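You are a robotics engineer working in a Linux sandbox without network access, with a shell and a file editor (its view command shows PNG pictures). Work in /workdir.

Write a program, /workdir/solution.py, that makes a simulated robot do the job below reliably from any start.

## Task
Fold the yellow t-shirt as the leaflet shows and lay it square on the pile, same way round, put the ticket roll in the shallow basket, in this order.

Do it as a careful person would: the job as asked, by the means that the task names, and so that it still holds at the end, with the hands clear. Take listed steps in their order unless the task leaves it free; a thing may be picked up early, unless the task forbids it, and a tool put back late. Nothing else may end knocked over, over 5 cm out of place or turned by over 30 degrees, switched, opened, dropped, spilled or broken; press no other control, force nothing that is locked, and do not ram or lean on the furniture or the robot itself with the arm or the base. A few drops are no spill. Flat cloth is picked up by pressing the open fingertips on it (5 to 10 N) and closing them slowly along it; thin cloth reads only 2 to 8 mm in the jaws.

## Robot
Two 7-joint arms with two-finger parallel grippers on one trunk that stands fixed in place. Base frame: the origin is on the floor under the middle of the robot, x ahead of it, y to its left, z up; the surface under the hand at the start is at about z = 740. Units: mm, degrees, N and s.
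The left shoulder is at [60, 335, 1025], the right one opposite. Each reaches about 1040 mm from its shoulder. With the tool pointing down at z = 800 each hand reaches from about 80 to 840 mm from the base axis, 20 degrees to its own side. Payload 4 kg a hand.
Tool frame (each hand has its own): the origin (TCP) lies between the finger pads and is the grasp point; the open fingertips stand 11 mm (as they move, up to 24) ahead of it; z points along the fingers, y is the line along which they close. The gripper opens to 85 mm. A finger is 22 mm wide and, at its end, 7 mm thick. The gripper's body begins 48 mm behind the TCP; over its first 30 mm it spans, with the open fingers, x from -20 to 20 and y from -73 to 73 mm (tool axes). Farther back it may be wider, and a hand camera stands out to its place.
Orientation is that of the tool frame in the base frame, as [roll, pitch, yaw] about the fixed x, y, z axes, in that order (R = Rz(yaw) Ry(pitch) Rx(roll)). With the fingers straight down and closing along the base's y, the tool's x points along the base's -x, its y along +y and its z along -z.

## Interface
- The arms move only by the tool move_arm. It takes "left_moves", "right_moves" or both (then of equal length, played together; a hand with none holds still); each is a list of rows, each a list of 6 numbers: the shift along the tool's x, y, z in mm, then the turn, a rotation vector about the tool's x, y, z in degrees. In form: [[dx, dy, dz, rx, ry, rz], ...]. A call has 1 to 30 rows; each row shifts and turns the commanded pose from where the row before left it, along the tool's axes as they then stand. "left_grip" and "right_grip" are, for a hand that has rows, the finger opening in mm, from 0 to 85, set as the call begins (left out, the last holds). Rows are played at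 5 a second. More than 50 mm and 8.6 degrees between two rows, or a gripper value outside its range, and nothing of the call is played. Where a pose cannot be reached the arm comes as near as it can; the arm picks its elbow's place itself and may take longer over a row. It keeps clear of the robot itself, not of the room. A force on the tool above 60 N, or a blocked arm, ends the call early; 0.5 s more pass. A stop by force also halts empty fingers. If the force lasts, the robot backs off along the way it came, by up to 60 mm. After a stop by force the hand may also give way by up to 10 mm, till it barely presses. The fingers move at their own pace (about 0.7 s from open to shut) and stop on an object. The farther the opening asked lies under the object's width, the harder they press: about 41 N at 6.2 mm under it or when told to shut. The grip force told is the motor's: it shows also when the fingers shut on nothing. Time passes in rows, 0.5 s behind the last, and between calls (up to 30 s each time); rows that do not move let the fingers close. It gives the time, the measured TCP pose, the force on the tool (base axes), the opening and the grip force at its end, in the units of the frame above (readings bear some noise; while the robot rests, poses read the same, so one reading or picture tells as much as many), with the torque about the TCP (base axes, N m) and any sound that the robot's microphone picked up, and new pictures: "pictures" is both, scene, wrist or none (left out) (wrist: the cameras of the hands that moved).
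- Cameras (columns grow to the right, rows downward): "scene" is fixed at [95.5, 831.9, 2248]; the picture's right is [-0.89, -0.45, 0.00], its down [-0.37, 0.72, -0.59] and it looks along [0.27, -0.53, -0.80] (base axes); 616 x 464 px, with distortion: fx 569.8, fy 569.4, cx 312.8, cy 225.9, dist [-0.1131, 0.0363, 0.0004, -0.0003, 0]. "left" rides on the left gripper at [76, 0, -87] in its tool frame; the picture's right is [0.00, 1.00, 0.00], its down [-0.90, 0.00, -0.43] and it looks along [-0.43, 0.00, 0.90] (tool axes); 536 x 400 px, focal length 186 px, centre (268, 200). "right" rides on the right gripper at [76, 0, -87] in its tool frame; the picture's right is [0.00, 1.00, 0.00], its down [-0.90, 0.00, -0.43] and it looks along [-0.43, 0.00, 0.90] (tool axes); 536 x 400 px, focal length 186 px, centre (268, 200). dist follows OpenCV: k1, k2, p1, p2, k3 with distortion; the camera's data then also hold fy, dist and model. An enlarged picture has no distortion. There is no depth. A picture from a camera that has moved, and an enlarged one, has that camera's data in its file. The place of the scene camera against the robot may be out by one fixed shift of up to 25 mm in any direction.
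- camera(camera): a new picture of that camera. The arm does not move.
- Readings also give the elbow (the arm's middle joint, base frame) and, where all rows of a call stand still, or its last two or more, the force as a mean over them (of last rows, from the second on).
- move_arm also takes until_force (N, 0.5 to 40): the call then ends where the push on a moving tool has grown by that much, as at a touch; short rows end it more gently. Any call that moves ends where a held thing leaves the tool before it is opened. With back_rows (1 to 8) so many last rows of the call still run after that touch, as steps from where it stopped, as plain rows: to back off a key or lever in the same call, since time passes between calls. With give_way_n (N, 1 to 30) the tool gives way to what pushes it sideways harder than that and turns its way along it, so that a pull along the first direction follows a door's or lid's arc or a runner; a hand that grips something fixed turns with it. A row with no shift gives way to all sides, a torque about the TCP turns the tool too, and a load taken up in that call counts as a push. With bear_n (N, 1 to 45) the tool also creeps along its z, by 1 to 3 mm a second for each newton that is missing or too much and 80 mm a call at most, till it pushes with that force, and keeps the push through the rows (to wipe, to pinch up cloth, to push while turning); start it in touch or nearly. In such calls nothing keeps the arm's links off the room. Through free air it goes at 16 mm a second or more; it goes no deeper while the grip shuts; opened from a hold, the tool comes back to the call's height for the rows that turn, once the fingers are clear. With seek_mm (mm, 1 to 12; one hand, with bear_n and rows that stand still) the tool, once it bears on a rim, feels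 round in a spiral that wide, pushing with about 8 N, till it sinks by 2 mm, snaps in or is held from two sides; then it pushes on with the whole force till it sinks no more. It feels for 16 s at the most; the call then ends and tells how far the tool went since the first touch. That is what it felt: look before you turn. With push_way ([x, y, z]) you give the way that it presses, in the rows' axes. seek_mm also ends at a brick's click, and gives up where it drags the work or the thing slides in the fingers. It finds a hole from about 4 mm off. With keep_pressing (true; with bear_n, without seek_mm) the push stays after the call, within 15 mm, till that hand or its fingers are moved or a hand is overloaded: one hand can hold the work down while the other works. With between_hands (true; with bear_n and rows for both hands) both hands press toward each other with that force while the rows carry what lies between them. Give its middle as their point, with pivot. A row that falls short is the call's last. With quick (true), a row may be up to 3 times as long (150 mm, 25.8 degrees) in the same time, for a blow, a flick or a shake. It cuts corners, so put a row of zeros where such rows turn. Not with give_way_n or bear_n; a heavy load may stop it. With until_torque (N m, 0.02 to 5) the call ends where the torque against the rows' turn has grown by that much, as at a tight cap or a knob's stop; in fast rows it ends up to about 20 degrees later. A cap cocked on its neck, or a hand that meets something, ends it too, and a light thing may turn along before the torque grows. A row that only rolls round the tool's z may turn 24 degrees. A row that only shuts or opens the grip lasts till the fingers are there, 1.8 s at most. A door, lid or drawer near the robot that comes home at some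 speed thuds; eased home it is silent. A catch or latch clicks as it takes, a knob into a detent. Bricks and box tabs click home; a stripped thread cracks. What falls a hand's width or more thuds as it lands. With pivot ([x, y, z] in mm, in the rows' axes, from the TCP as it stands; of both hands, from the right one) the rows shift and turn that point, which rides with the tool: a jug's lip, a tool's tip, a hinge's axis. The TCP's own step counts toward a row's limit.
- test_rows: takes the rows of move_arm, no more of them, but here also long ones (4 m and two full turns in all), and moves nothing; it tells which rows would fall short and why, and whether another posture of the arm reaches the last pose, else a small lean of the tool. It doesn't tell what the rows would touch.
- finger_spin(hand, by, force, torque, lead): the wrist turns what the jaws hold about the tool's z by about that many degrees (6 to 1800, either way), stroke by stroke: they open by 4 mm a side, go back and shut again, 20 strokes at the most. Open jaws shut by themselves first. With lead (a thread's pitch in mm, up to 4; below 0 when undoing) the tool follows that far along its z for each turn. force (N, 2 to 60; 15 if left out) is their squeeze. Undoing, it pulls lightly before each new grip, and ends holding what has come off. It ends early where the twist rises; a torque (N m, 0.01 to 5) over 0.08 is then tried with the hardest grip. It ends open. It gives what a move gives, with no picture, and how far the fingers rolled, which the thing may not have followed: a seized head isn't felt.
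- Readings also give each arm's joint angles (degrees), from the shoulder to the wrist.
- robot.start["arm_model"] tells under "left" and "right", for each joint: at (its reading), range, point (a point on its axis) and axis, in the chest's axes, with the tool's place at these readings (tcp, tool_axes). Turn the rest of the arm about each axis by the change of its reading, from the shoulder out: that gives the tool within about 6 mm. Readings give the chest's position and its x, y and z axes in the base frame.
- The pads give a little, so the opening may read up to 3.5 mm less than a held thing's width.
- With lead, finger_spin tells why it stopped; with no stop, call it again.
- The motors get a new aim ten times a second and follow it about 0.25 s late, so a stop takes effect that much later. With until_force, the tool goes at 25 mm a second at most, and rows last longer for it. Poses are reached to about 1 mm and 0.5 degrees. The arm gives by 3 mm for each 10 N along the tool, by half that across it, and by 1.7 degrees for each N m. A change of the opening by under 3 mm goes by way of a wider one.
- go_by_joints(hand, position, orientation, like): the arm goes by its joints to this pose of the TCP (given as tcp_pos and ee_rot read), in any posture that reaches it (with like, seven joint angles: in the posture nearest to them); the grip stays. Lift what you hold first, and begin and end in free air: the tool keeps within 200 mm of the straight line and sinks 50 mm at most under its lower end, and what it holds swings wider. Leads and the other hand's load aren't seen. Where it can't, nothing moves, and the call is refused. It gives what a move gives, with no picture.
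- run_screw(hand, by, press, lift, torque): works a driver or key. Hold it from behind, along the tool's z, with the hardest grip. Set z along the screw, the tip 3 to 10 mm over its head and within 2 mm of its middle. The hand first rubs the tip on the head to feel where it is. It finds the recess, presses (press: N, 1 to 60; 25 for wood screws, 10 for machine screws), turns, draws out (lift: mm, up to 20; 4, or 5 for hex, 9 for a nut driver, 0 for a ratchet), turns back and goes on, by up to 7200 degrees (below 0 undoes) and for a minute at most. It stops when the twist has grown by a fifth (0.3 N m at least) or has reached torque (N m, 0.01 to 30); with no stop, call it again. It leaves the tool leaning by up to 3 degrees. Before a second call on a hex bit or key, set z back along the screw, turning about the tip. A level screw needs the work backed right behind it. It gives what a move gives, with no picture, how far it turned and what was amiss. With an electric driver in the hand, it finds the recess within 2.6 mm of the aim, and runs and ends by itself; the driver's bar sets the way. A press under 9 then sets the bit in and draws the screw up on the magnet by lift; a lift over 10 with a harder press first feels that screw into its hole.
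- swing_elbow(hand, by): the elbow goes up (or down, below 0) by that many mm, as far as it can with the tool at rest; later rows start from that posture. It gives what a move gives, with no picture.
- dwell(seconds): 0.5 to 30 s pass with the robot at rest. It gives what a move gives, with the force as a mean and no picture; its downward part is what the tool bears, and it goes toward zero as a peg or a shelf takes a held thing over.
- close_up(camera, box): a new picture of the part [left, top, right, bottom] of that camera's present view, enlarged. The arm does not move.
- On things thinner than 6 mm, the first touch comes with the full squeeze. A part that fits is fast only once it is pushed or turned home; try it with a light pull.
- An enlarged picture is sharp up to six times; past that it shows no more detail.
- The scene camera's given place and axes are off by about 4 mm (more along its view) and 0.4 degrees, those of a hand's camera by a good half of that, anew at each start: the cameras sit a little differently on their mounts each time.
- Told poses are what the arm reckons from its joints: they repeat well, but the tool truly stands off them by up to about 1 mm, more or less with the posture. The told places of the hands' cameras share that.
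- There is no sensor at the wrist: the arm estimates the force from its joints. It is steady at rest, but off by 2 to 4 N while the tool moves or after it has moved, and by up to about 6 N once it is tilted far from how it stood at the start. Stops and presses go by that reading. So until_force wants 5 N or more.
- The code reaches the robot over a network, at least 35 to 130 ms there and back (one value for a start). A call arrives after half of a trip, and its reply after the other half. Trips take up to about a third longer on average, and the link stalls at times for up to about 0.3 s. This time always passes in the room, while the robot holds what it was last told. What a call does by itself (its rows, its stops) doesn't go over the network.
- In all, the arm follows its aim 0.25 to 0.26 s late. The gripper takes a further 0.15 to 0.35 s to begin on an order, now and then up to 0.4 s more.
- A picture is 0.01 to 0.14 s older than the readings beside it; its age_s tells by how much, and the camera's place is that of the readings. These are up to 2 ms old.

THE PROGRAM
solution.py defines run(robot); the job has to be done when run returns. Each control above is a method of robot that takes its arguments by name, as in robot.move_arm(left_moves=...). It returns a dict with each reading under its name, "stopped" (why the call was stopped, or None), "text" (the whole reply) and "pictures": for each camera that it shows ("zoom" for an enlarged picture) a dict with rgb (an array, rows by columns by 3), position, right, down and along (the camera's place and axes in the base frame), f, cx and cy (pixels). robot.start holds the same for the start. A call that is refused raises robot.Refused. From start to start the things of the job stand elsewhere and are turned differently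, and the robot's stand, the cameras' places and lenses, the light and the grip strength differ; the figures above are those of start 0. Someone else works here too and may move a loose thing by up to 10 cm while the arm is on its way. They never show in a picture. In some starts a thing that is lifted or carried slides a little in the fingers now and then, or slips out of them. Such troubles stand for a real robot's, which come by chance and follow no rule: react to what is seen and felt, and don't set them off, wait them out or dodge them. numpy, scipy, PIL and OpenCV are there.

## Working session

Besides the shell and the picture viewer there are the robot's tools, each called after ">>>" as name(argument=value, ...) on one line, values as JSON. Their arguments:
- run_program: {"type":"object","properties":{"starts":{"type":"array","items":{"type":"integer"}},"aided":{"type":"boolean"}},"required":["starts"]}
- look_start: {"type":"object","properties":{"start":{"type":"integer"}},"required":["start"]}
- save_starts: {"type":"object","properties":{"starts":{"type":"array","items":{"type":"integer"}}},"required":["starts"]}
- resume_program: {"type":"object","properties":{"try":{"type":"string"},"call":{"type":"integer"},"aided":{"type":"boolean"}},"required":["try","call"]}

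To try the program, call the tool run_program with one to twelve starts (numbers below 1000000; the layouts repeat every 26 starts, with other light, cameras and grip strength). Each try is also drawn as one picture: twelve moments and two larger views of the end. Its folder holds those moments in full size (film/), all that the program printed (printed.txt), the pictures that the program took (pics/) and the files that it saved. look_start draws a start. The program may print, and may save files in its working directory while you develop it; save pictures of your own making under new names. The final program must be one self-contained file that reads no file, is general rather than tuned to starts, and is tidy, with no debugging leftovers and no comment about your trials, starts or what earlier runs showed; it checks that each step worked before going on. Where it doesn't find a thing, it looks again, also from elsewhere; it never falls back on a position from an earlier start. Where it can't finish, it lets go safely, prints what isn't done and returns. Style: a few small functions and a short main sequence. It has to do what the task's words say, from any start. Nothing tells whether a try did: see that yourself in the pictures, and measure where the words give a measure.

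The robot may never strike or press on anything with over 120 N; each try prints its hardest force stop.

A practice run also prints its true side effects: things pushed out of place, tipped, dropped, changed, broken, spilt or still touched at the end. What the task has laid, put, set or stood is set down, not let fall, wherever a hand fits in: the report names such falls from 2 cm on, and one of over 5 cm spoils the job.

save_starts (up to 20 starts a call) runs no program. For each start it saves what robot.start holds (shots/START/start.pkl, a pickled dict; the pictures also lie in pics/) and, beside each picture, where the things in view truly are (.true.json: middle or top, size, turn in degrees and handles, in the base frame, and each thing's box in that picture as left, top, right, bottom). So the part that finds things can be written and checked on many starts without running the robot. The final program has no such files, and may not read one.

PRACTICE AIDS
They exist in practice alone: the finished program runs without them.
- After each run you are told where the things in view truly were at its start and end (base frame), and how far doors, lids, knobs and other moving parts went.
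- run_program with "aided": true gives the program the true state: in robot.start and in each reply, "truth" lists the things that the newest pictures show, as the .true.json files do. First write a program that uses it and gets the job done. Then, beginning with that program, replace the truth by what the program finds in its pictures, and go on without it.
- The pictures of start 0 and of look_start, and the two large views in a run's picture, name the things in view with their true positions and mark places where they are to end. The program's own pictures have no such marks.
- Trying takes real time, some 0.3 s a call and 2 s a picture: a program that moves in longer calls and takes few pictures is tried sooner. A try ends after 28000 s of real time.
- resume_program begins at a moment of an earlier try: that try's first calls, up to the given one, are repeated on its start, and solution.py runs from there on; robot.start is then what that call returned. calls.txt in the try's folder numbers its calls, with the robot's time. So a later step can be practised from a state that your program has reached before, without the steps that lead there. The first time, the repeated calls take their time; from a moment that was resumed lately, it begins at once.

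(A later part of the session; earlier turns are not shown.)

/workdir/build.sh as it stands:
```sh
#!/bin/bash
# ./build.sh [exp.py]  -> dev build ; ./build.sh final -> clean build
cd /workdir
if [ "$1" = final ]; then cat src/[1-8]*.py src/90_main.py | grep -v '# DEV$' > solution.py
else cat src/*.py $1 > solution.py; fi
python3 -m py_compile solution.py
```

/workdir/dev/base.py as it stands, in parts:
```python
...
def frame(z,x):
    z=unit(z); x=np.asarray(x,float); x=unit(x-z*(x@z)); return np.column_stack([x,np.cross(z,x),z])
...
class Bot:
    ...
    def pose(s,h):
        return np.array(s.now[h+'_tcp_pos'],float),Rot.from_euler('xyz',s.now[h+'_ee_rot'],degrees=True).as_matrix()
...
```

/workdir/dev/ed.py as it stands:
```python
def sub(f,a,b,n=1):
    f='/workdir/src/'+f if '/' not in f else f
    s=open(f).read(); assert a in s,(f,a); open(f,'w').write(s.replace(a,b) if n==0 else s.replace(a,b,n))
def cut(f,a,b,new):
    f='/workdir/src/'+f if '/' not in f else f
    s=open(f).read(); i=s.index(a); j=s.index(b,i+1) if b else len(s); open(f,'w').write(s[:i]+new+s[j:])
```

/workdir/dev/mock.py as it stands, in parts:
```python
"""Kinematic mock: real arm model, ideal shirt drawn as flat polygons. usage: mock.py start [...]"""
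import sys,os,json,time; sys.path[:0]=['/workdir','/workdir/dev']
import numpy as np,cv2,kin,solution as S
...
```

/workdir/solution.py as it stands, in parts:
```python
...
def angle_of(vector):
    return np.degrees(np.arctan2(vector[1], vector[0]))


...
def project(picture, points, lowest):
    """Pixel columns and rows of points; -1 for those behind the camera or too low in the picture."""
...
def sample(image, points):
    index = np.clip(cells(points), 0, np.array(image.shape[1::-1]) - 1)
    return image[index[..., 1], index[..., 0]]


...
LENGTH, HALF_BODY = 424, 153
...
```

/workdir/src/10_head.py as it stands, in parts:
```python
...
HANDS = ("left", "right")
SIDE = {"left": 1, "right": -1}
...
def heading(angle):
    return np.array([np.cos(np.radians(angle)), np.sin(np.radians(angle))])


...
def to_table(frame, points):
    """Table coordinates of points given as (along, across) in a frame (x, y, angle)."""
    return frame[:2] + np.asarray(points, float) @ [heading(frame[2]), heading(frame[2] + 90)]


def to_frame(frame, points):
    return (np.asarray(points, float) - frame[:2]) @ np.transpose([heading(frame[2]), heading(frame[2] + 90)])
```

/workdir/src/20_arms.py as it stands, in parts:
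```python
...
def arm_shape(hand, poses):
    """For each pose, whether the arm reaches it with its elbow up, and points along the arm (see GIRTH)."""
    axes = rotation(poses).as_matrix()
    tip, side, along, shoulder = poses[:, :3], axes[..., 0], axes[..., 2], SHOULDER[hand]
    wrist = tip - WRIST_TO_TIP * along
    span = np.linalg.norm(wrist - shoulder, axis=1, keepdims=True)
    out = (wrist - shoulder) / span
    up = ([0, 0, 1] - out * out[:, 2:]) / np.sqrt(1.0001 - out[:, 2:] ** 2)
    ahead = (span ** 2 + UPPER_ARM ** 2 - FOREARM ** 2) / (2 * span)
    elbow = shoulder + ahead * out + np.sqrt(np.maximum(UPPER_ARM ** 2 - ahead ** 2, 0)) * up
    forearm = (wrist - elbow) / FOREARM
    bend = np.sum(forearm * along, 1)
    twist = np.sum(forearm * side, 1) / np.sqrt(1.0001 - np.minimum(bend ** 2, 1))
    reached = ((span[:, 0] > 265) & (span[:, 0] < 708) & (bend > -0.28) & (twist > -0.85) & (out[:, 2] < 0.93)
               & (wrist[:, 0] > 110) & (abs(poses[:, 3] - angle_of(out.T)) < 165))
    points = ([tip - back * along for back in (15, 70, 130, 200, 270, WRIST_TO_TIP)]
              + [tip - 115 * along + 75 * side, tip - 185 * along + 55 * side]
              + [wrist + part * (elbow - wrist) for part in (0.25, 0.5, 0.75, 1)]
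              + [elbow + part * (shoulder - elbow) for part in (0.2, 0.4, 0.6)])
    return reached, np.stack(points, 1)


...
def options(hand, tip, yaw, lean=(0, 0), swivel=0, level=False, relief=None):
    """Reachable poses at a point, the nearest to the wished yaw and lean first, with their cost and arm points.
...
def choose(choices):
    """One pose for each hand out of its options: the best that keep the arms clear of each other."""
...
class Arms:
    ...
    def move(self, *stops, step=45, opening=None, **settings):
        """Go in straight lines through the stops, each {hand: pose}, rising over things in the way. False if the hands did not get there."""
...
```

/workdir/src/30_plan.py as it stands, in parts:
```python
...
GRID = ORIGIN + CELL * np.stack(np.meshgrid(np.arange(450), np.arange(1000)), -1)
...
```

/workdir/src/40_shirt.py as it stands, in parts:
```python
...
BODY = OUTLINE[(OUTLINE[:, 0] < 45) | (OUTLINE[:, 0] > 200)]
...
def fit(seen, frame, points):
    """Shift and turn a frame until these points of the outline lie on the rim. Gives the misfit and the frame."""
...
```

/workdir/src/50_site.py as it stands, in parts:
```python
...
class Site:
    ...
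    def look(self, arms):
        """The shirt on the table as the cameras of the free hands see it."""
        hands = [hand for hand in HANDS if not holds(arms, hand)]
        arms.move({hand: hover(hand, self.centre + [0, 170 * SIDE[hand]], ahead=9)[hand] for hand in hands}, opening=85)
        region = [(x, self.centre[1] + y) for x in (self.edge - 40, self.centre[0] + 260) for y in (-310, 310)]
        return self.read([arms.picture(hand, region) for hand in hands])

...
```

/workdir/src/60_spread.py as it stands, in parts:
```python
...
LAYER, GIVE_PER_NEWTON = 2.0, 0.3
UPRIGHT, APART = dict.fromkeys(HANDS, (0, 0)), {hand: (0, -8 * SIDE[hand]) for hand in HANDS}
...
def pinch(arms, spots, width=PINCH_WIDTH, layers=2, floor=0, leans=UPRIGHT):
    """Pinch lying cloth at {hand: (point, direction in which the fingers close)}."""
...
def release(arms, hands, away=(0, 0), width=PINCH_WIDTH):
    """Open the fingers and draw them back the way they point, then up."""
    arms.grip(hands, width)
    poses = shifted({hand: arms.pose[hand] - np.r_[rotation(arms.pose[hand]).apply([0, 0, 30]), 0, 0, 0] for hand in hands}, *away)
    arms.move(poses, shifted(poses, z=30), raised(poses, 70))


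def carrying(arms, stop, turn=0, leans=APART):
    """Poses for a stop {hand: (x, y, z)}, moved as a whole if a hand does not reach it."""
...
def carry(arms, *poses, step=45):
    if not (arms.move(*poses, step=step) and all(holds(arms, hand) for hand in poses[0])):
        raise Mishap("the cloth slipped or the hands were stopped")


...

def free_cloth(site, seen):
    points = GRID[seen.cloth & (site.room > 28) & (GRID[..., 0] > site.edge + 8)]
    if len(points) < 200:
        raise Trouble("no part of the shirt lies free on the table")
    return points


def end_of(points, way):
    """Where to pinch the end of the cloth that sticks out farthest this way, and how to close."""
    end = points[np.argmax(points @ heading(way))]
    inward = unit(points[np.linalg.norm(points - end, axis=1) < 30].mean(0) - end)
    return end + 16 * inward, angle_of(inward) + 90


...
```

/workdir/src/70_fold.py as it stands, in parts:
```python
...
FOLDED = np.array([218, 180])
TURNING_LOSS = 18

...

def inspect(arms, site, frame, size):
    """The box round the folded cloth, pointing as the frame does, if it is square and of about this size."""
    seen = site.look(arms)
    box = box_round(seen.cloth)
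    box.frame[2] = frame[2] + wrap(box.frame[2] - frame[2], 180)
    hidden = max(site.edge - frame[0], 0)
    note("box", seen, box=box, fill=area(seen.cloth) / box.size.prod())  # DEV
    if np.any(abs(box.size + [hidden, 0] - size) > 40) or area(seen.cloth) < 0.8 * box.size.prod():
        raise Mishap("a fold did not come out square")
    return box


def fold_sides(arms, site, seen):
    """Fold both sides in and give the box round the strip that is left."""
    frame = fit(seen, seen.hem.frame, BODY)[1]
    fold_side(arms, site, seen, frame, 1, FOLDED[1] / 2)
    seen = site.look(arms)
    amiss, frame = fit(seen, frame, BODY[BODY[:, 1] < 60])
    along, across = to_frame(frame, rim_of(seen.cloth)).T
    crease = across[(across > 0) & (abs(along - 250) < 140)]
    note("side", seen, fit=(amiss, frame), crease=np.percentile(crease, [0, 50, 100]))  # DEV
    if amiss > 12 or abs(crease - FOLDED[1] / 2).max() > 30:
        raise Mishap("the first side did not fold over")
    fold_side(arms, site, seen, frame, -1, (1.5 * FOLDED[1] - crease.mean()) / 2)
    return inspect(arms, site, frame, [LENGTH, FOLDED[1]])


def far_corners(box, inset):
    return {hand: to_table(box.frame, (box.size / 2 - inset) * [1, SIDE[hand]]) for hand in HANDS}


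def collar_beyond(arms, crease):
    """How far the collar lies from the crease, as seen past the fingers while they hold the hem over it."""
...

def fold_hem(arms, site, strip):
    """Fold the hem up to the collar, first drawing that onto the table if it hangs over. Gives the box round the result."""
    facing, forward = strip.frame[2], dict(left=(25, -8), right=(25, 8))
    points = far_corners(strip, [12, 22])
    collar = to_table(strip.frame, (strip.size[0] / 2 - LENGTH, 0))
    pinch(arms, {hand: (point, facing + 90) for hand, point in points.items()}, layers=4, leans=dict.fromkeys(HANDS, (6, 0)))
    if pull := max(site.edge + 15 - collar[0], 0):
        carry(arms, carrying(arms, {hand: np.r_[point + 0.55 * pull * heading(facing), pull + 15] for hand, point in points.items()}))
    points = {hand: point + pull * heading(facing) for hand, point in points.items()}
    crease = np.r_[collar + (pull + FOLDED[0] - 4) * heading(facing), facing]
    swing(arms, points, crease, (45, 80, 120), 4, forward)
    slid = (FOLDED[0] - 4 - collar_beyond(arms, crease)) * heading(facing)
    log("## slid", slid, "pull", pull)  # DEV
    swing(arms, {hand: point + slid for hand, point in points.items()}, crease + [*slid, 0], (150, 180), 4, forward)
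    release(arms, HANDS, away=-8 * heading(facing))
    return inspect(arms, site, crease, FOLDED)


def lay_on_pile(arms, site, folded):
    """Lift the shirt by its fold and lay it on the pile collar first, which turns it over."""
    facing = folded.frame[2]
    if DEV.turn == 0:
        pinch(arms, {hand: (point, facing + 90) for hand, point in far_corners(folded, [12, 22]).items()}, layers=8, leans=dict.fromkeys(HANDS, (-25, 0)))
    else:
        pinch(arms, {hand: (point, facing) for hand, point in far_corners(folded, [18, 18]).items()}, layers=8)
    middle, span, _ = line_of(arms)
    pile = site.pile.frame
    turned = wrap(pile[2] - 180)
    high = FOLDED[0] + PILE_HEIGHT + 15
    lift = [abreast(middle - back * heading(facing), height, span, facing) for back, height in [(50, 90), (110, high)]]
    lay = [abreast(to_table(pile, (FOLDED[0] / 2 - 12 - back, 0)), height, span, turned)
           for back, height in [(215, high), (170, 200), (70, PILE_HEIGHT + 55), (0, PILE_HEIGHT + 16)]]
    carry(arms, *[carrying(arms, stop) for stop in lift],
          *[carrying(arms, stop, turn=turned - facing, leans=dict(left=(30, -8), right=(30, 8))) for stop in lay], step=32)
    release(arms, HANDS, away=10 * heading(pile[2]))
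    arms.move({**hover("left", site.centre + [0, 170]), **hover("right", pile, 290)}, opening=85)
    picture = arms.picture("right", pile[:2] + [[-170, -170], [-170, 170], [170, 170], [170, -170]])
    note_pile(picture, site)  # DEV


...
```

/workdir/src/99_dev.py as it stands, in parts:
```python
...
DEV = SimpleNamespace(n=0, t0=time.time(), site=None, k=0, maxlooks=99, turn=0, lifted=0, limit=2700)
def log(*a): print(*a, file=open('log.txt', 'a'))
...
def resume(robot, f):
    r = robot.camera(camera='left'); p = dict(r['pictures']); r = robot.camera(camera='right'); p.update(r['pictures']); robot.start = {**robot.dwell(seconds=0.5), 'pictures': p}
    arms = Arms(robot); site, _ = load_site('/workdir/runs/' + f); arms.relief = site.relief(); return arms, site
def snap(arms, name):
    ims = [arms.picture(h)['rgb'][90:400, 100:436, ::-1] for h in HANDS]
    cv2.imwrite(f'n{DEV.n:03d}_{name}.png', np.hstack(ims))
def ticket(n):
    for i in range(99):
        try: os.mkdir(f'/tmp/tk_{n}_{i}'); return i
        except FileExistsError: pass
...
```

View /workdir/pics/m.png

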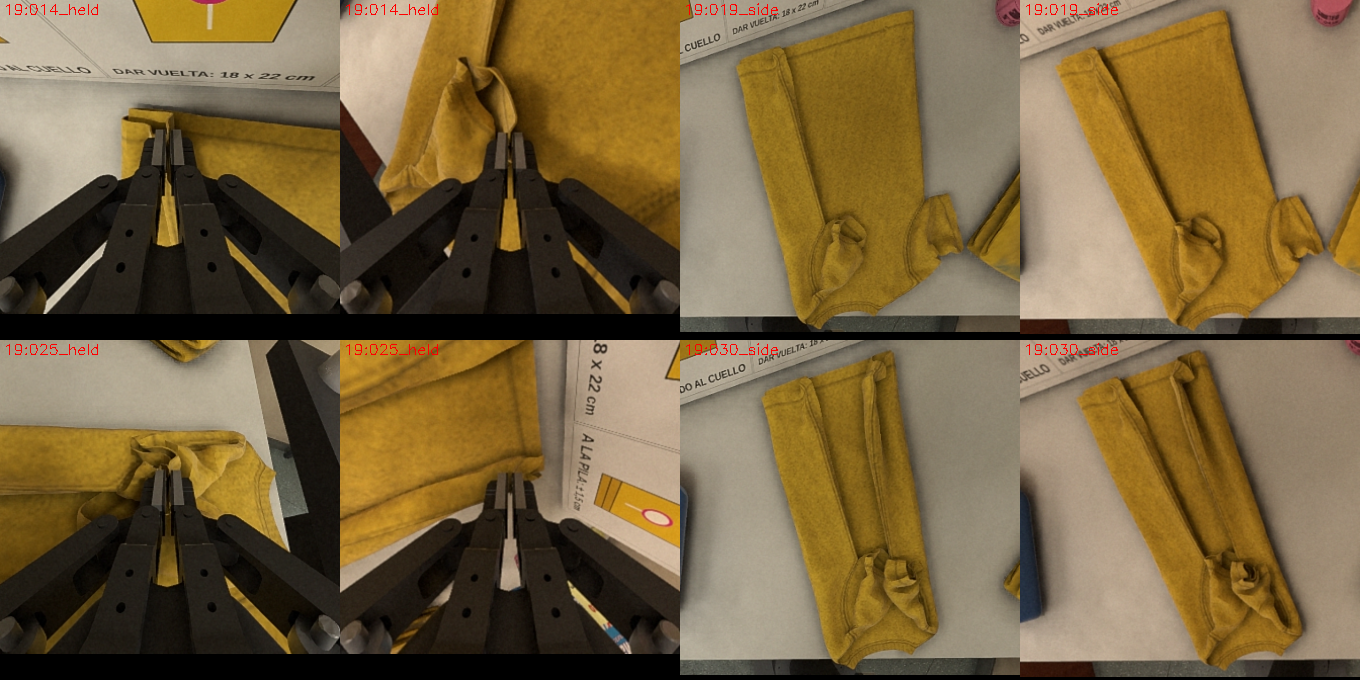

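```bash
cd /workdir && cat > /tmp/e.py <<'EOF'
import sys; sys.path.insert(0,'/workdir/dev')
from ed import *
cut('70_fold.py','TURNING_LOSS = 18','def inspect','''TURNING_LOSS, BITE = 12, 32


def swing(arms, points, crease, angles, layers, leans):
    """Carry held points of a flap through an arc about its crease, a frame that points into the flap."""
    stops = []
    for angle in angles:
        stop = {}
        for hand, point in points.items():
            radius, along = to_frame(crease, point)
            out, up = radius * heading(angle) * [1, 0.8] + np.array([TURNING_LOSS, 2 * LAYER * layers + 6]) * angle / 180
            stop[hand] = np.r_[to_table(crease, (out, along)), up + 3]
        stops.append(carrying(arms, stop, leans={hand: np.multiply(lean, min(angle / 120, 1)) for hand, lean in leans.items()}))
    carry(arms, *stops, step=32)


def smooth(arms, frame, side, height):
    """Comb a folded sleeve flat, away from its crease."""
    near, far = HANDS[::-side]
    if DEV.comb == 0:
        path = [(80, 55), (78, height), (-65, height), (-75, 60)]
        stops = [choose({hand: options(hand, [*to_table(frame, (along, side * max(across, end))), z], side * 90 + frame[2], (lean, 30 * side) if hand == near else (0, 0), level=True)
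                         for hand, along, end, lean in [(near, 140, -99, 0), (far, 385, 10, 0)]}) for across, z in path]
        arms.move(stops[0], opening=45)
        arms.move(*stops[1:], step=30)
    else:
        stops = [choose({hand: options(hand, [*to_table(frame, (along + shift, side * max(across, end))), z], arms.pose[hand][3], (10, lean * side))
                         for hand, along, end, lean in [(near, 140, -99, 30), (far, 385, 10, 10)]})
                 for shift in (25, -25) for across, z in [(80, 50), (78, height + 3), (-60, height + 3), (-70, 50)]]
        arms.move(stops[0], opening=1)
        arms.move(*stops[1:], step=35)


def fold_side(arms, site, seen, frame, side, distance):
    """Fold a sleeve and side over onto the back; the hand of that side takes the hem, the other one the sleeve."""
    near, far = HANDS[::-side]
    cloth = to_frame(frame, GRID[seen.cloth]) * [1, side]
    hem = cloth[np.argmax(cloth.sum(1))] - [18, 12]
    inner = to_frame(frame, GRID[(seen.outside < -12) & (site.room > 25) & (GRID[..., 0] > site.edge + 25)]) * [1, side]
    sleeve = inner[np.argmax(inner[:, 1] - abs(inner[:, 0] - 148))]
    points = {near: to_table(frame, sleeve * [1, side]), far: to_table(frame, hem * [1, side])}
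    log("## fold_side", frame, side, distance, hem, sleeve)  # DEV
    crease = np.r_[to_table(frame, (0, side * distance)), frame[2] + side * 90]
    pinch(arms, {hand: (point, crease[2]) for hand, point in points.items()}, BITE, leans={near: (15, 0), far: (5, 0)})
    swing(arms, points, crease, range(36, 181, 36), 2, {near: (10, 40 * side), far: (5, 15 * side)})
    release(arms, HANDS, away=-10 * heading(crease[2]), width=BITE)
    snap(arms, 'dropped')  # DEV
    smooth(arms, frame, side, 13.5 - 2.5 * side)


''')
sub('70_fold.py','fit(seen, seen.hem.frame, BODY)[1]','min((fit(seen, guess, BODY) for guess in (seen.hem.frame, site.spread)), key=lambda found: found[0])[1]')
sub('70_fold.py','abs(crease - FOLDED[1] / 2).max() > 30','abs(crease - FOLDED[1] / 2).max() > 45')
sub('70_fold.py','dict(left=(25, -8), right=(25, 8))','dict(left=(35, -12), right=(35, 12))')
sub('70_fold.py','far_corners(strip, [12, 22])','far_corners(strip, [16, 28])')
sub('70_fold.py','{hand: (point, facing + 90) for hand, point in points.items()}, layers=4, leans=dict.fromkeys(HANDS, (6, 0)))','{hand: (point, facing) for hand, point in points.items()}, 38, layers=3, leans=APART)')
sub('70_fold.py','far_corners(folded, [18, 18]).items()}, layers=8)','far_corners(folded, [18, 28]).items()}, 46, layers=7, leans=APART)')
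sub('70_fold.py','    release(arms, HANDS, away=-8 * heading(facing))','    snap(arms, "hem")  # DEV\n    release(arms, HANDS, away=-8 * heading(facing))')
sub('70_fold.py','    release(arms, HANDS, away=10 * heading(pile[2]))','    snap(arms, "laid")  # DEV\n    release(arms, HANDS, away=10 * heading(pile[2]))')
EOF
python3 /tmp/e.py; cat > exp.py <<'EOF'
def experiment(robot):
    DEV.comb = ticket('c') % 2; DEV.turn = 1 - DEV.comb; log('## variant', DEV.comb, time.ctime())
    arms, site = resume(robot, '011_start19/n066_spread.pkl')
    lay_on_pile(arms, site, fold_hem(arms, site, fold_sides(arms, site, site.look(arms))))
EOF
sed -i 's/; S.DEV.turn=int.*//' dev/mockhooks.py; ./build.sh exp.py;  python3 dev/mock.py 19 19 | tail -3| cut -c1-300;  ./lg /tmp/mocklog19.txt 12 20 | head -8
```

```text
19 calls 71 time 100 gap 9 @ 22 [] spread [288.    9.6  16. ] cpu 4
19 calls 71 time 96 gap 12 @ 22 [] spread [288.    9.6  16. ] cpu 4
12 [6|15.9] swing>carry l[665 160 780][15 6 15]  w4 r[430 29 775][15 9 39]  w4 
13 [6|17] release>grip l[665 160 783][15 6 15]  w32.0 r[430 29 783][15 9 39]  w32.0 
14 [6|18.3] fold_side>release l[651 143 882][15 6 15]  w32.0 r[415 0 876][15 9 39]  w32.0 
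17 [6|19.6] fold_side>smooth l[660 192 813][15 9 9]  w4 r[424 119 811][15 9 30]  w4 
18 [6|24.5] fold_side>smooth l[630 111 813][15 9 9]  w4 r[415 -39 811][15 9 30]  w4 
19 [6|27] fold_sides>look l[421 237 1114][0 9 0]  w85.0 r[421 -103 1114][0 9 0]  w85.0 
## n021_side area 105800.0 print 0.0 {'fit': ((2.329),([289.2,10. ,15.3])),'crease': ([88.7,90.1,91.4])}
## fold_side [289.2 10. 15.3] -1 89.96967357897692 [403.4 140.8] [148.3 196.1]
```

>>> resume_program(try="011_start19", call=66, aided=true)

```text
start 19: the program ran to its end; ended at 161 s after 20 calls; force stops 0; side effects: none; picture: runs/014_start19/film.png
truly, at the start (base frame, mm): yellow t-shirt middle [490.0, 457.0, 782.0], its own corners (two of the hem, then the upper outer ends) [[466.0, 426.0, 746.0], [486.0, 482.0, 745.0], [480.0, 544.0, 745.0], [528.0, 398.0, 745.0]], the middle of its top edge [488.0, 502.0, 796.0], 18% lying open; ticket roll middle [748.0, -164.0, 755.0], turned -102.0 degrees; shallow basket middle [481.0, 459.0, 770.0], turned -99.0 degrees; raffle lollipop carton middle [780.0, 525.0, 890.0], turned -92.0 degrees; raffle lollipop carton middle [780.0, 525.0, 790.0], turned -88.0 degrees; folded yellow t-shirt middle [464.0, -292.0, 771.0], turned -113.0 degrees; folded yellow t-shirt middle [473.0, -287.0, 750.0], turned -116.0 degrees
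truly, at the end (base frame, mm): yellow t-shirt middle [499.0, -14.0, 748.0], its own corners (two of the hem, then the upper outer ends) [[668.0, 144.0, 753.0], [749.0, -25.0, 745.0], [424.0, -169.0, 759.0], [430.0, -90.0, 778.0]], the middle of its top edge [322.0, -70.0, 742.0], 61% lying open; ticket roll middle [748.0, -164.0, 755.0], turned -102.0 degrees; shirt basket top [481.0, 459.0, 744.0], turned -99.0 degrees; folded yellow t-shirt middle [464.0, -292.0, 771.0], turned -113.0 degrees; folded yellow t-shirt middle [473.0, -287.0, 750.0], turned -116.0 degrees; shallow basket middle [481.0, 459.0, 770.0], turned -99.0 degrees
~~~~~~~~~^^^^^^^^^^^^
  File "solution.py", line 1067, in experiment
    lay_on_pile(arms, site, fold_hem(arms, site, fold_sides(arms, site, site.look(arms))))
                                                 ~~~~~~~~~~^^^^^^^^^^^^^^^^^^^^^^^^^^^^^
  File "solution.py", line 853, in fold_sides
    raise Mishap("the first side did not fold over")
<run_path>.Mishap: the first side did not fold over
```

>>> resume_program(try="011_start19", call=66, aided=true)

```text
start 19: the program ran to its end; ended at 165 s after 21 calls; force stops 0; side effects: none; picture: runs/015_start19/film.png
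truly, at the start (base frame, mm): yellow t-shirt middle [490.0, 457.0, 782.0], its own corners (two of the hem, then the upper outer ends) [[466.0, 426.0, 746.0], [486.0, 482.0, 745.0], [480.0, 544.0, 745.0], [528.0, 398.0, 745.0]], the middle of its top edge [488.0, 502.0, 796.0], 18% lying open; ticket roll middle [748.0, -164.0, 755.0], turned -102.0 degrees; shallow basket middle [481.0, 459.0, 770.0], turned -99.0 degrees; raffle lollipop carton middle [780.0, 525.0, 890.0], turned -92.0 degrees; raffle lollipop carton middle [780.0, 525.0, 790.0], turned -88.0 degrees; folded yellow t-shirt middle [464.0, -292.0, 771.0], turned -113.0 degrees; folded yellow t-shirt middle [473.0, -287.0, 750.0], turned -116.0 degrees
truly, at the end (base frame, mm): yellow t-shirt middle [502.0, -25.0, 748.0], its own corners (two of the hem, then the upper outer ends) [[682.0, 121.0, 758.0], [753.0, -39.0, 744.0], [424.0, -168.0, 759.0], [453.0, -44.0, 769.0]], the middle of its top edge [322.0, -86.0, 742.0], 60% lying open; ticket roll middle [748.0, -164.0, 755.0], turned -102.0 degrees; shirt basket top [481.0, 459.0, 744.0], turned -99.0 degrees; folded yellow t-shirt middle [464.0, -292.0, 771.0], turned -113.0 degrees; folded yellow t-shirt middle [473.0, -287.0, 750.0], turned -116.0 degrees; shallow basket middle [481.0, 459.0, 770.0], turned -99.0 degrees
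~~~~~~~~~^^^^^^^^^^^^
  File "solution.py", line 1067, in experiment
    lay_on_pile(arms, site, fold_hem(arms, site, fold_sides(arms, site, site.look(arms))))
                                                 ~~~~~~~~~~^^^^^^^^^^^^^^^^^^^^^^^^^^^^^
  File "solution.py", line 853, in fold_sides
    raise Mishap("the first side did not fold over")
<run_path>.Mishap: the first side did not fold over
```

```bash
cd /workdir; grep -h variant runs/01[45]*/log.txt; V=1 python3 dev/ex.py '01[45]' 6 'n*.png' 300
```

```text
## variant 0 Wed Dec 23 17:50:51 2026
## variant 1 Wed Dec 23 17:55:05 2026
```

View /workdir/pics/m.png

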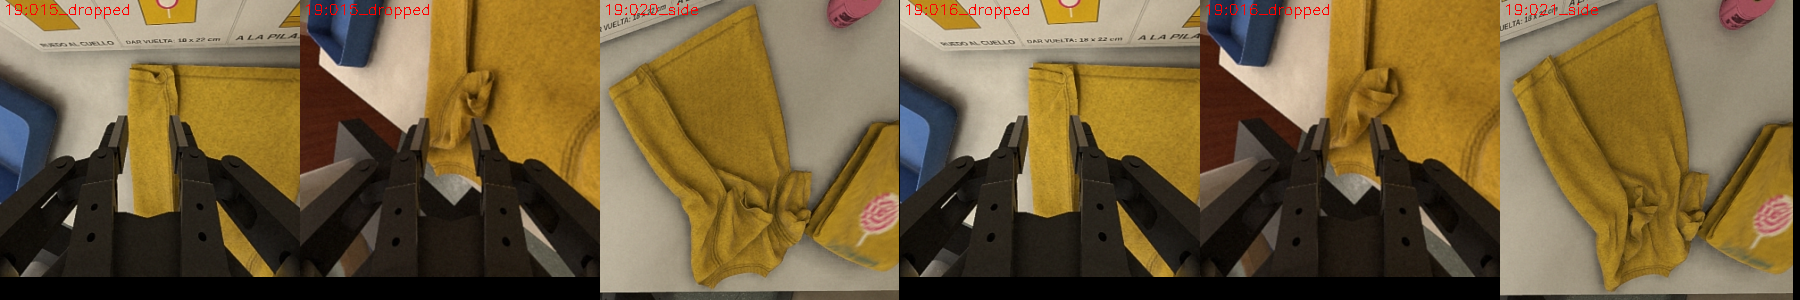

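```bash
cd /workdir && ls runs/013_start19/pics runs/014_start19/pics | grep png | tr '\n' ' '; python3 - <<'EOF'
import cv2,numpy as np,pickle,glob
a=cv2.imread('runs/014_start19/n015_dropped.png')[40:220,420:600]
b=cv2.imread('runs/013_start19/n014_held.png')[30:210,370:550]
p=pickle.load(open('runs/013_start19/n030_side.pkl','rb'))['pictures']
q=pickle.load(open('runs/013_start19/n006_flat.pkl','rb'))['pictures']
import solution as S
def crop(p,pt,r=45):
    c,w=S.project(p,np.array([*pt,750.]),1); c,w=int(c),int(w); return p['rgb'][w-r:w+r,c-r:c+r,::-1]
ims=[a,b,crop(p[0],(410,40),55),crop(q[0],(360,220)),crop(q[1],(430,-120))]
cv2.imwrite('pics/m.png',np.hstack([cv2.resize(i,(360,360),interpolation=cv2.INTER_CUBIC) for i in ims]))
EOF
```

```text
086_zoom.png 087_left.png 088_right.png 091_zoom.png 092_zoom.png 101_left.png 102_right.png 107_zoom.png 108_zoom.png 114_left.png 115_right.png 120_zoom.png 121_zoom.png 086_zoom.png 087_left.png 088_right.png 091_zoom.png 092_zoom.png 102_left.png 103_right.png 108_zoom.png 109_zoom.png 
```

View /workdir/pics/m.png

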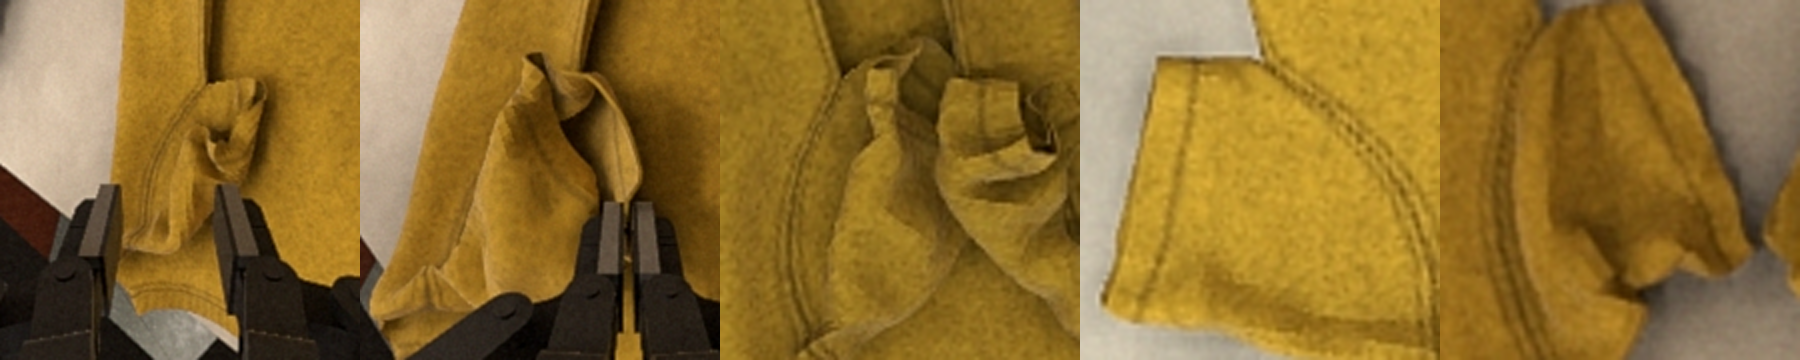

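```bash
cd /workdir && cat > /tmp/e.py <<'EOF'
import sys; sys.path.insert(0,'/workdir/dev')
from ed import *
cut('70_fold.py','def smooth','def inspect','''def fold_side(arms, site, seen, frame, side, distance):
    """Fold a sleeve and side over onto the back by their seams; the hand of that side takes the hem."""
    near, far = HANDS[::-side]
    cloth = free_cloth(site, seen, 8)
    along = to_frame(frame, cloth)[:, 0]
    points = {near: end_of(cloth[along < 170], frame[2] + 110 * side)[0],
              far: end_of(cloth[along > 300], frame[2] + 45 * side, inset=19)[0]}
    log("## fold_side", frame, side, distance, to_frame(frame, list(points.values())).ravel())  # DEV
    crease = np.r_[to_table(frame, (0, side * distance)), frame[2] + side * 90]
    pinch(arms, {near: (points[near], frame[2] + 115 * side), far: (points[far], crease[2])}, BITE, leans={near: (12, 0), far: (5, 0)})
    swing(arms, points, crease, range(36, 181, 36), 2, {near: (10, 50 * side), far: (5, 20 * side)})
    snap(arms, 'held')  # DEV
    release(arms, HANDS, away=-10 * heading(crease[2]), width=BITE)


''')
sub('60_spread.py','def free_cloth(site, seen):','def free_cloth(site, seen, clearance=28):')
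sub('60_spread.py','(site.room > 28)','(site.room > clearance)')
sub('60_spread.py','def end_of(points, way):','def end_of(points, way, inset=16):')
sub('60_spread.py','end + 16 * inward','end + inset * inward')
sub('70_fold.py','dict(left=(35, -12), right=(35, 12))','dict(left=(45, -10), right=(45, 10))')
sub('70_fold.py','far_corners(strip, [16, 28])','far_corners(strip, [15, 19])')
sub('70_fold.py','{hand: (point, facing) for hand, point in points.items()}, 38, layers=3, leans=APART)','{hand: (point, facing + 70 * SIDE[hand]) for hand, point in points.items()}, 38, layers=3)')
sub('70_fold.py','''def far_corners(box, inset):
    return {hand: to_table(box.frame, (box.size / 2 - inset) * [1, SIDE[hand]]) for hand in HANDS}
''','''def far_corners(box, inset):
    return {hand: end_of(GRID[box.cloth], box.frame[2] + 45 * SIDE[hand], inset)[0] for hand in HANDS}
''')
sub('70_fold.py','far_corners(strip, [15, 19])','far_corners(strip, 19)')
sub('70_fold.py','far_corners(folded, [12, 22])','far_corners(folded, 20)')
sub('70_fold.py','far_corners(folded, [18, 28])','far_corners(folded, 23)')
sub('70_fold.py','''    hidden = max''','''    box.cloth = seen.cloth
    hidden = max''')
EOF
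python3 /tmp/e.py; cat > exp.py <<'EOF'
def experiment(robot):
    DEV.turn = 1
    arms, site = resume(robot, '011_start19/n066_spread.pkl')
    lay_on_pile(arms, site, fold_hem(arms, site, fold_sides(arms, site, site.look(arms))))
EOF
./build.sh exp.py;  python3 dev/mock.py 19 | tail -3| cut -c1-300; grep fold_side /tmp/mocklog19.txt | grep '##'
```

```text
19 calls 66 time 91 gap 19 @ 7 [] spread [288.    9.6  16. ] cpu 5
## fold_side [289.2  10.   15.3] 1 90.0 [111.2 214.3 410.8 140. ]
## fold_side [289.2  10.   15.3] -1 89.96967357897692 [ 115.4 -203.7  409.1 -138.3]
```

>>> resume_program(try="011_start19", call=66, aided=true)

```text
start 19: the program ran to its end; ended at 209 s after 41 calls; force stops 0; side effects: prize tee is still touched; picture: runs/016_start19/film.png
truly, at the start (base frame, mm): yellow t-shirt middle [490.0, 457.0, 782.0], its own corners (two of the hem, then the upper outer ends) [[466.0, 426.0, 746.0], [486.0, 482.0, 745.0], [480.0, 544.0, 745.0], [528.0, 398.0, 745.0]], the middle of its top edge [488.0, 502.0, 796.0], 18% lying open; ticket roll middle [748.0, -164.0, 755.0], turned -102.0 degrees; shallow basket middle [481.0, 459.0, 770.0], turned -99.0 degrees; raffle lollipop carton middle [780.0, 525.0, 890.0], turned -92.0 degrees; raffle lollipop carton middle [780.0, 525.0, 790.0], turned -88.0 degrees; folded yellow t-shirt middle [464.0, -292.0, 771.0], turned -113.0 degrees; folded yellow t-shirt middle [473.0, -287.0, 750.0], turned -116.0 degrees
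truly, at the end (base frame, mm): yellow t-shirt middle [386.0, 45.0, 755.0], its own corners (two of the hem, then the upper outer ends) [[336.0, 75.0, 789.0], [359.0, -13.0, 770.0], [357.0, 34.0, 764.0], [394.0, 26.0, 757.0]], the middle of its top edge [299.0, 27.0, 742.0], 20% lying open; ticket roll middle [748.0, -164.0, 755.0], turned -102.0 degrees; shirt basket top [481.0, 459.0, 744.0], turned -99.0 degrees; folded yellow t-shirt middle [464.0, -292.0, 771.0], turned -113.0 degrees; folded yellow t-shirt middle [473.0, -287.0, 750.0], turned -116.0 degrees; shallow basket middle [481.0, 459.0, 770.0], turned -99.0 degrees
orward)
    ~~~~~^^^^^^^^^^^^^^^^^^^^^^^^^^^^^^^^^^^^^^^^^^^^^^^^^^^^^^^^^^^^^^^^^^^^^^^^^^^^^^^^^^^^^^^^^^^^^^^^^^^^^^^^^^^
  File "solution.py", line 794, in swing
    carry(arms, *stops, step=32)
    ~~~~~^^^^^^^^^^^^^^^^^^^^^^^
  File "solution.py", line 620, in carry
    raise Mishap("the cloth slipped or the hands were stopped")
<run_path>.Mishap: the cloth slipped or the hands were stopped
```

```bash
cd /workdir; V=1 python3 dev/ex.py '016' 6 'n*.png' 300; ./lg 016_start19 28 70 150 | grep -v 'press'
```

```text
28 [371|182.2] fold_side>release l[348 88 878][-151 9 -51] F[-2 2 -1] w32.0 r[660 92 880][16 18 -9] F[2 1 2] w32.3 
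 truth [[681,145,755],[683,64,764],[368,39,789],[386,28,759]] [290,20,742] 0.44 789.0
29 [379|188.3] inspect>look l[422 237 1115][0 9 0] F[-1 -1 0] w85.3 r[422 -102 1115][0 9 0] F[1 1 1] w85.3 
 truth [[681,145,755],[683,64,764],[367,39,789],[386,28,759]] [290,20,742] 0.44 789.0
## n031_box area 63876.0 print 0.0 {'box': (([484.1,77.4,13.3]),([437.1,160.3])),'fill': (0.9116884910218643)}
 truth [[681,145,755],[683,63,763],[367,39,789],[386,28,759]] [290,20,742] 0.44 789.0
 truth [[682,144,747],[679,68,761],[368,39,789],[386,28,759]] [290,20,742] 0.44 789.0
 truth [[682,144,747],[680,68,761],[368,39,789],[386,28,759]] [290,20,742] 0.44 789.0
 truth [[683,144,747],[680,68,761],[368,39,789],[386,28,759]] [290,20,742] 0.44 789.0
36 [441|196.5] pinch>grip l[667 171 768][-7 6 -1] F[-1 -2 8] w3.7 r[670 57 770][33 30 20] F[-1 1 8] w5.1 
 truth [[685,157,748],[684,67,759],[374,38,788],[389,28,759]] [290,20,742] 0.43 789.0
37 [495|199.4] fold_hem>carry l[679 179 799][-7 0 -9] F[-1 -1 -1] w3.7 r[691 57 798][33 3 12] F[0 1 0] w4.8 
 truth [[696,158,783],[697,65,780],[387,40,786],[401,30,759]] [300,25,742] 0.43 792.0
38 [591|204.7] swing>carry l[399 117 912][-7 36 -9] F[1 0 0] w3.7 r[428 1 900][33 45 11] F[1 3 2] w4.4 
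 truth [[426,95,908],[446,8,890],[383,39,786],[399,30,759]] [300,25,742] 0.23 912.0
## slid [-6.8 -1.6] pull 18.782916206295
41 [670|208.9] swing>carry l[308 91 799][-7 29 3] F[0 -3 0] w3.7 r[352 -25 788][33 3 24] F[0 -2 0] w4.4 !! left hand out of reach,approached as far as
 truth [[336,75,789],[359,-13,770],[356,34,764],[394,26,757]] [299,27,742] 0.2 796.0
Traceback (most recent call last):
 File "solution.py",line 1043,in run
 try: (experiment if 'experiment' in globals() else _run)(Rec(robot))
 ~~~~~~~~~~~~~~~~~~~~~~~~~~~~~~~~~~~~~~~~~~~~~~~~~~~^^^^^^^^^^^^
 File "solution.py",line 1049,in experiment
 lay_on_pile(arms,site,fold_hem(arms,site,fold_sides(arms,site,site.look(arms))))
 ~~~~~~~~^^^^^^^^^^^^^^^^^^^^^^^^^^^^^^^^^^^^^^^^^^^^^^^^^^^^^
 File "solution.py",line 866,in fold_hem
 swing(arms,{hand: point + slid for hand,point in points.items()},crease + [*slid,0],(150,180),4,forward)
 ~~~~~^^^^^^^^^^^^^^^^^^^^^^^^^^^^^^^^^^^^^^^^^^^^^^^^^^^^^^^^^^^^^^^^^^^^^^^^^^^^^^^^^^^^^^^^^^^^^^^^^^^^^^^^^^^
 File "solution.py",line 794,in swing
 carry(arms,*stops,step=32)
 ~~~~~^^^^^^^^^^^^^^^^^^^^^^^
 File "solution.py",line 620,in carry
 raise Mishap("the cloth slipped or the hands were stopped")
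<run_path>.Mishap: the cloth slipped or the hands were stopped
```

View /workdir/pics/m.png

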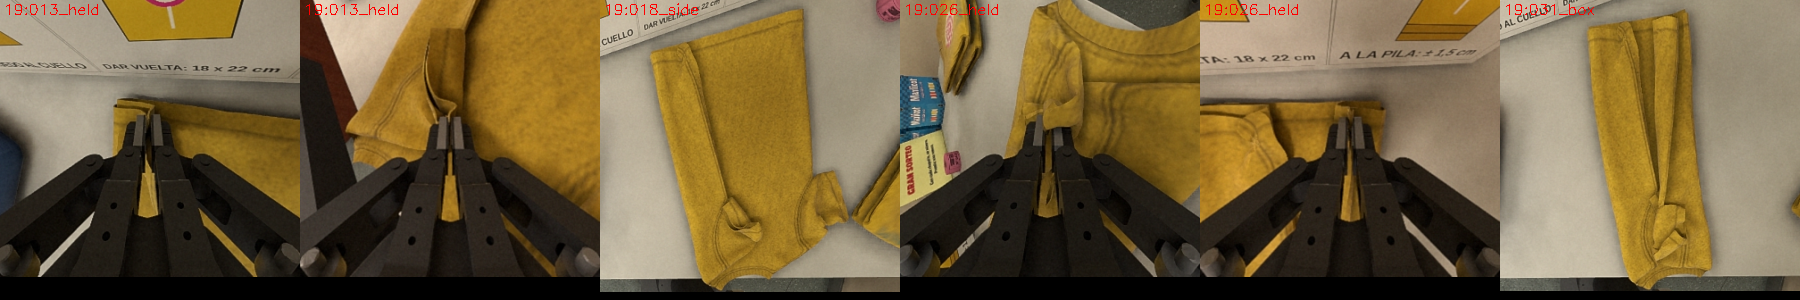

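```bash
cd /workdir && python3 dev/ex.py '016' 4 'n0[13][18]*.png' 420; ./lg 016_start19 6 27 150 | grep -v 'press' | uniq | grep -v look;  grep '^41 ' runs/016_start19/log.txt | cut -c130-; grep -E '^(38|41) ' runs/016_start19/joints.txt
```

```text
 truth [[651,273,741],[736,-27,742],[403,-162,753],[310,270,748]] [290,11,742] 0.96 767.0
 truth [[652,273,741],[736,-27,742],[403,-162,753],[310,270,748]] [290,11,742] 0.96 767.0
10 [110|146] pinch>grip l[650 255 767][14 6 1] F[-1 0 5] w4.4 r[317 265 766][39 7 6] F[1 1 7] w2.4 
 truth [[659,258,742],[735,-23,746],[406,-159,754],[318,266,749]] [291,21,742] 0.95 765.0
11 [162|150.2] swing>carry l[670 169 781][14 6 21] F[-1 -1 0] w4.1 r[382 -8 774][39 9 48] F[-1 0 0] w2.0 
 truth [[679,181,759],[735,-21,746],[406,-159,754],[383,4,762]] [291,22,742] 0.71 779.0
 truth [[679,180,759],[735,-21,746],[406,-159,754],[383,4,762]] [291,22,742] 0.71 779.0
14 [180|151.9] release>grip l[670 169 786][14 6 21] F[-1 -1 0] w32.0 r[382 -9 781][39 9 48] F[-1 0 0] w32.3 
 truth [[678,178,767],[735,-21,746],[406,-159,754],[394,13,773]] [291,22,742] 0.71 775.0
15 [192|153.8] fold_side>release l[655 150 882][14 6 21] F[1 0 1] w32.0 r[366 -40 870][39 9 48] F[-1 -1 -1] w32.0 
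 truth [[683,172,755],[735,-21,746],[406,-159,754],[393,14,773]] [291,22,742] 0.71 773.0
## n018_side area 106944.0 print 0.0 {'fit': ((5.422),([286.7,15.3,15.9])),'crease': ([88.4,90.8,92.7])}
## fold_side [286.7 15.3 15.9] -1 89.68986603594723 [87.4 -188.6 407.6 -138.8]
 truth [[683,172,755],[737,-20,742],[407,-159,741],[393,14,773]] [291,22,742] 0.72 773.0
23 [285|173.7] pinch>grip l[413 -133 767][-219 28 -23] F[1 1 7] w4.4 r[714 -7 767][16 6 2] F[-1 2 8] w3.1 
 truth [[689,161,755],[732,-4,741],[417,-148,741],[396,12,773]] [292,24,742] 0.7 773.0
24 [340|179.2] swing>carry l[369 55 780][-151 9 -51] F[2 1 0] w4.1 r[685 79 780][15 18 -9] F[1 2 2] w3.1 GUARD 6
 truth [[687,151,755],[708,77,758],[371,27,770],[390,28,755]] [293,21,742] 0.45 785.0
 truth [[687,151,755],[707,77,758],[371,27,770],[390,28,755]] [293,21,742] 0.45 785.0
27 [354|180.3] release>grip l[369 56 789][-151 9 -51] F[0 1 0] w32.0 r[685 78 783][15 18 -9] F[1 2 2] w32.3 
 truth [[681,145,755],[684,58,763],[366,27,786],[386,29,759]] [291,20,742] 0.43 789.0
 hand out of reach, approached as far as the arm can: row 9 (row 9: the arm would meet the robot's body; short by 14.0 mm and 3.0 degrees)
38 [107, 27, 81, 143, 72, -14, -104] [14, 140, 1397] [37, 31, -32, 129, 106, 48, -122] [232, -207, 1389]
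41 [100, 38, 44, 140, 51, 2, -109] [19, 68, 1351] [15, 38, -24, 128, 113, -4, -114] [307, -269, 1360]
```

View /workdir/pics/m.png

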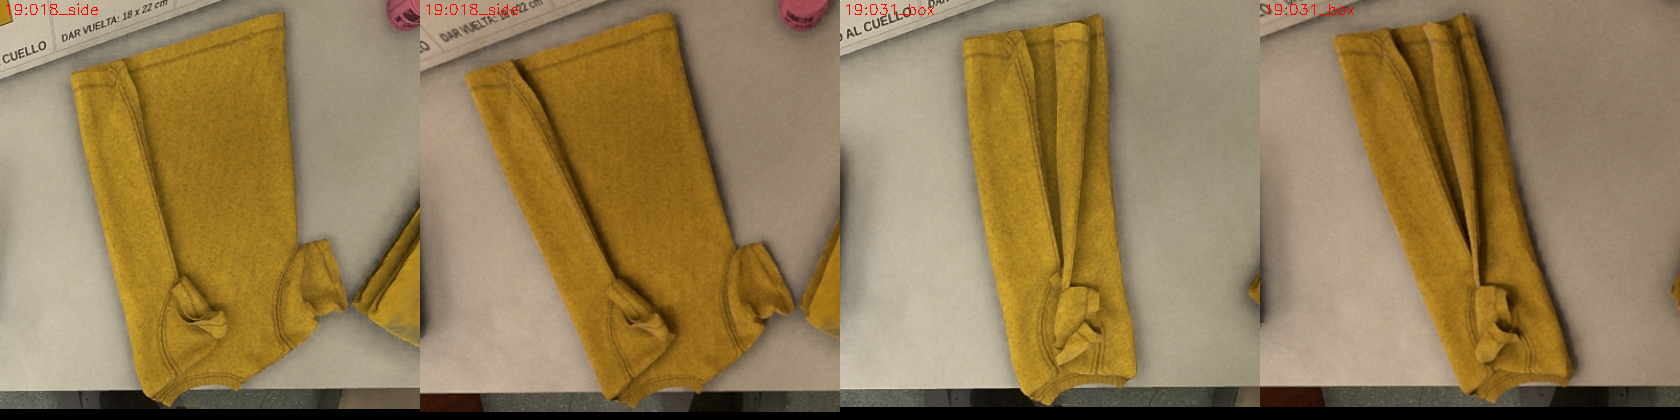

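```bash
cd /workdir && cat > /tmp/e.py <<'EOF'
import sys; sys.path.insert(0,'/workdir/dev')
from ed import *
cut('70_fold.py','TURNING_LOSS, BITE','def inspect','''BITE = 32


def swing(arms, crease, flights, parts):
    """Carry a flap over its crease, a frame that points into the flap, slackly enough not to drag the rest.

    A flight is the point that a hand holds, the length of cloth that the bends take up, and its last height and lean.
    """
    stops = []
    for part in parts:
        stop, leans = {}, {}
        for hand, (point, loss, height, lean) in flights.items():
            radius, along = to_frame(crease, point)
            travel = 2 * radius - loss
            stop[hand] = np.r_[to_table(crease, (radius - part * travel, along)),
                               travel * min(0.8 * part, 0.36, 0.9 * (1 - part)) + part * height + 3]
            leans[hand] = arms.pose[hand][4:] + min(1.3 * part, 1) * (lean - arms.pose[hand][4:])
        stops.append(carrying(arms, stop, leans=leans))
    carry(arms, *stops, step=32)


def fold_side(arms, site, seen, frame, side, distance):
    """Fold a sleeve and side over onto the back by their seams; the hand of that side takes the hem."""
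    near, far = HANDS[::-side]
    cloth = free_cloth(site, seen, 8)
    along, across = (to_frame(frame, cloth) * [1, side]).T
    hem = end_of(cloth[along > 300], frame[2] + 45 * side, inset=18)[0]
    sleeve = cloth[np.argmin(along + 3 * abs(across - 190) + 20 * np.maximum(sample(seen.outside, cloth) + 12, 0))]
    log("## fold_side", frame, side, distance, to_frame(frame, [sleeve, hem]).ravel())  # DEV
    crease = np.r_[to_table(frame, (0, side * distance)), frame[2] + side * 90]
    pinch(arms, {near: (sleeve, frame[2] + 155 * side), far: (hem, crease[2])}, BITE, leans={near: (8, 18 * side), far: (0, 0)})
    swing(arms, crease, {near: (sleeve, 62, 16, arms.pose[near][4:]), far: (hem, 14, 12, (0, 40 * side))}, (0.2, 0.45, 0.6, 0.8, 1))
    snap(arms, 'held')  # DEV
    release(arms, HANDS, width=BITE)


''')
cut('70_fold.py','def fold_hem','def lay_on_pile','''def fold_hem(arms, site, strip):
    """Fold the hem up to the collar, first drawing that onto the table if it hangs over. Gives the box round the result."""
    facing, points = strip.frame[2], far_corners(strip, 19)
    collar = to_table(strip.frame, (strip.size[0] / 2 - LENGTH, 0))
    pinch(arms, {hand: (point, facing + 90) for hand, point in points.items()}, 38, layers=3)
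    if pull := max(site.edge + 5 - collar[0], 0):
        carry(arms, carrying(arms, {hand: np.r_[point + 0.55 * pull * heading(facing), pull + 15] for hand, point in points.items()}))
    crease = np.r_[collar + (pull + FOLDED[0] - 4) * heading(facing), facing]
    flights = {hand: (point + pull * heading(facing), 25, 30, (35, -10 * SIDE[hand])) for hand, point in points.items()}
    swing(arms, crease, flights, (0.3, 0.45, 0.6, 0.72))
    slid = (FOLDED[0] - 4 - collar_beyond(arms, crease)) * heading(facing)
    log("## slid", slid, "pull", pull)  # DEV
    swing(arms, crease + [*slid, 0], {hand: (point + slid, *rest) for hand, (point, *rest) in flights.items()}, (0.86, 1))
    snap(arms, "hem")  # DEV
    release(arms, HANDS, away=-8 * heading(facing))
    return inspect(arms, site, crease, FOLDED)


''')
sub('20_arms.py','(span[:, 0] > 265)','(span[:, 0] > 305)')
sub('20_arms.py','(wrist[:, 0] > 110) & (abs(poses[:, 3] - angle_of(out.T)) < 165))','(wrist[:, 0] > 185) & (abs(poses[:, 3] - angle_of(out.T)) < 165) & (abs(poses[:, 3]) <= 150))')
EOF
python3 /tmp/e.py; ./build.sh exp.py;  python3 dev/mock.py 19 | tail -3| cut -c1-300; grep fold_side /tmp/mocklog19.txt | grep '##'; grep -l test_rows runs/*/solution.py | head -3
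```

```text
TypeError: h_fold() missing 2 required positional arguments: 'layers' and 'leans'

19 calls 12 time 16 gap 22 @ 12 [] spread [288.    9.6  16. ] cpu 1
## fold_side [289.2  10.   15.3] 1 90.0 [ 92.4 190.4 411.5 140.7]
```

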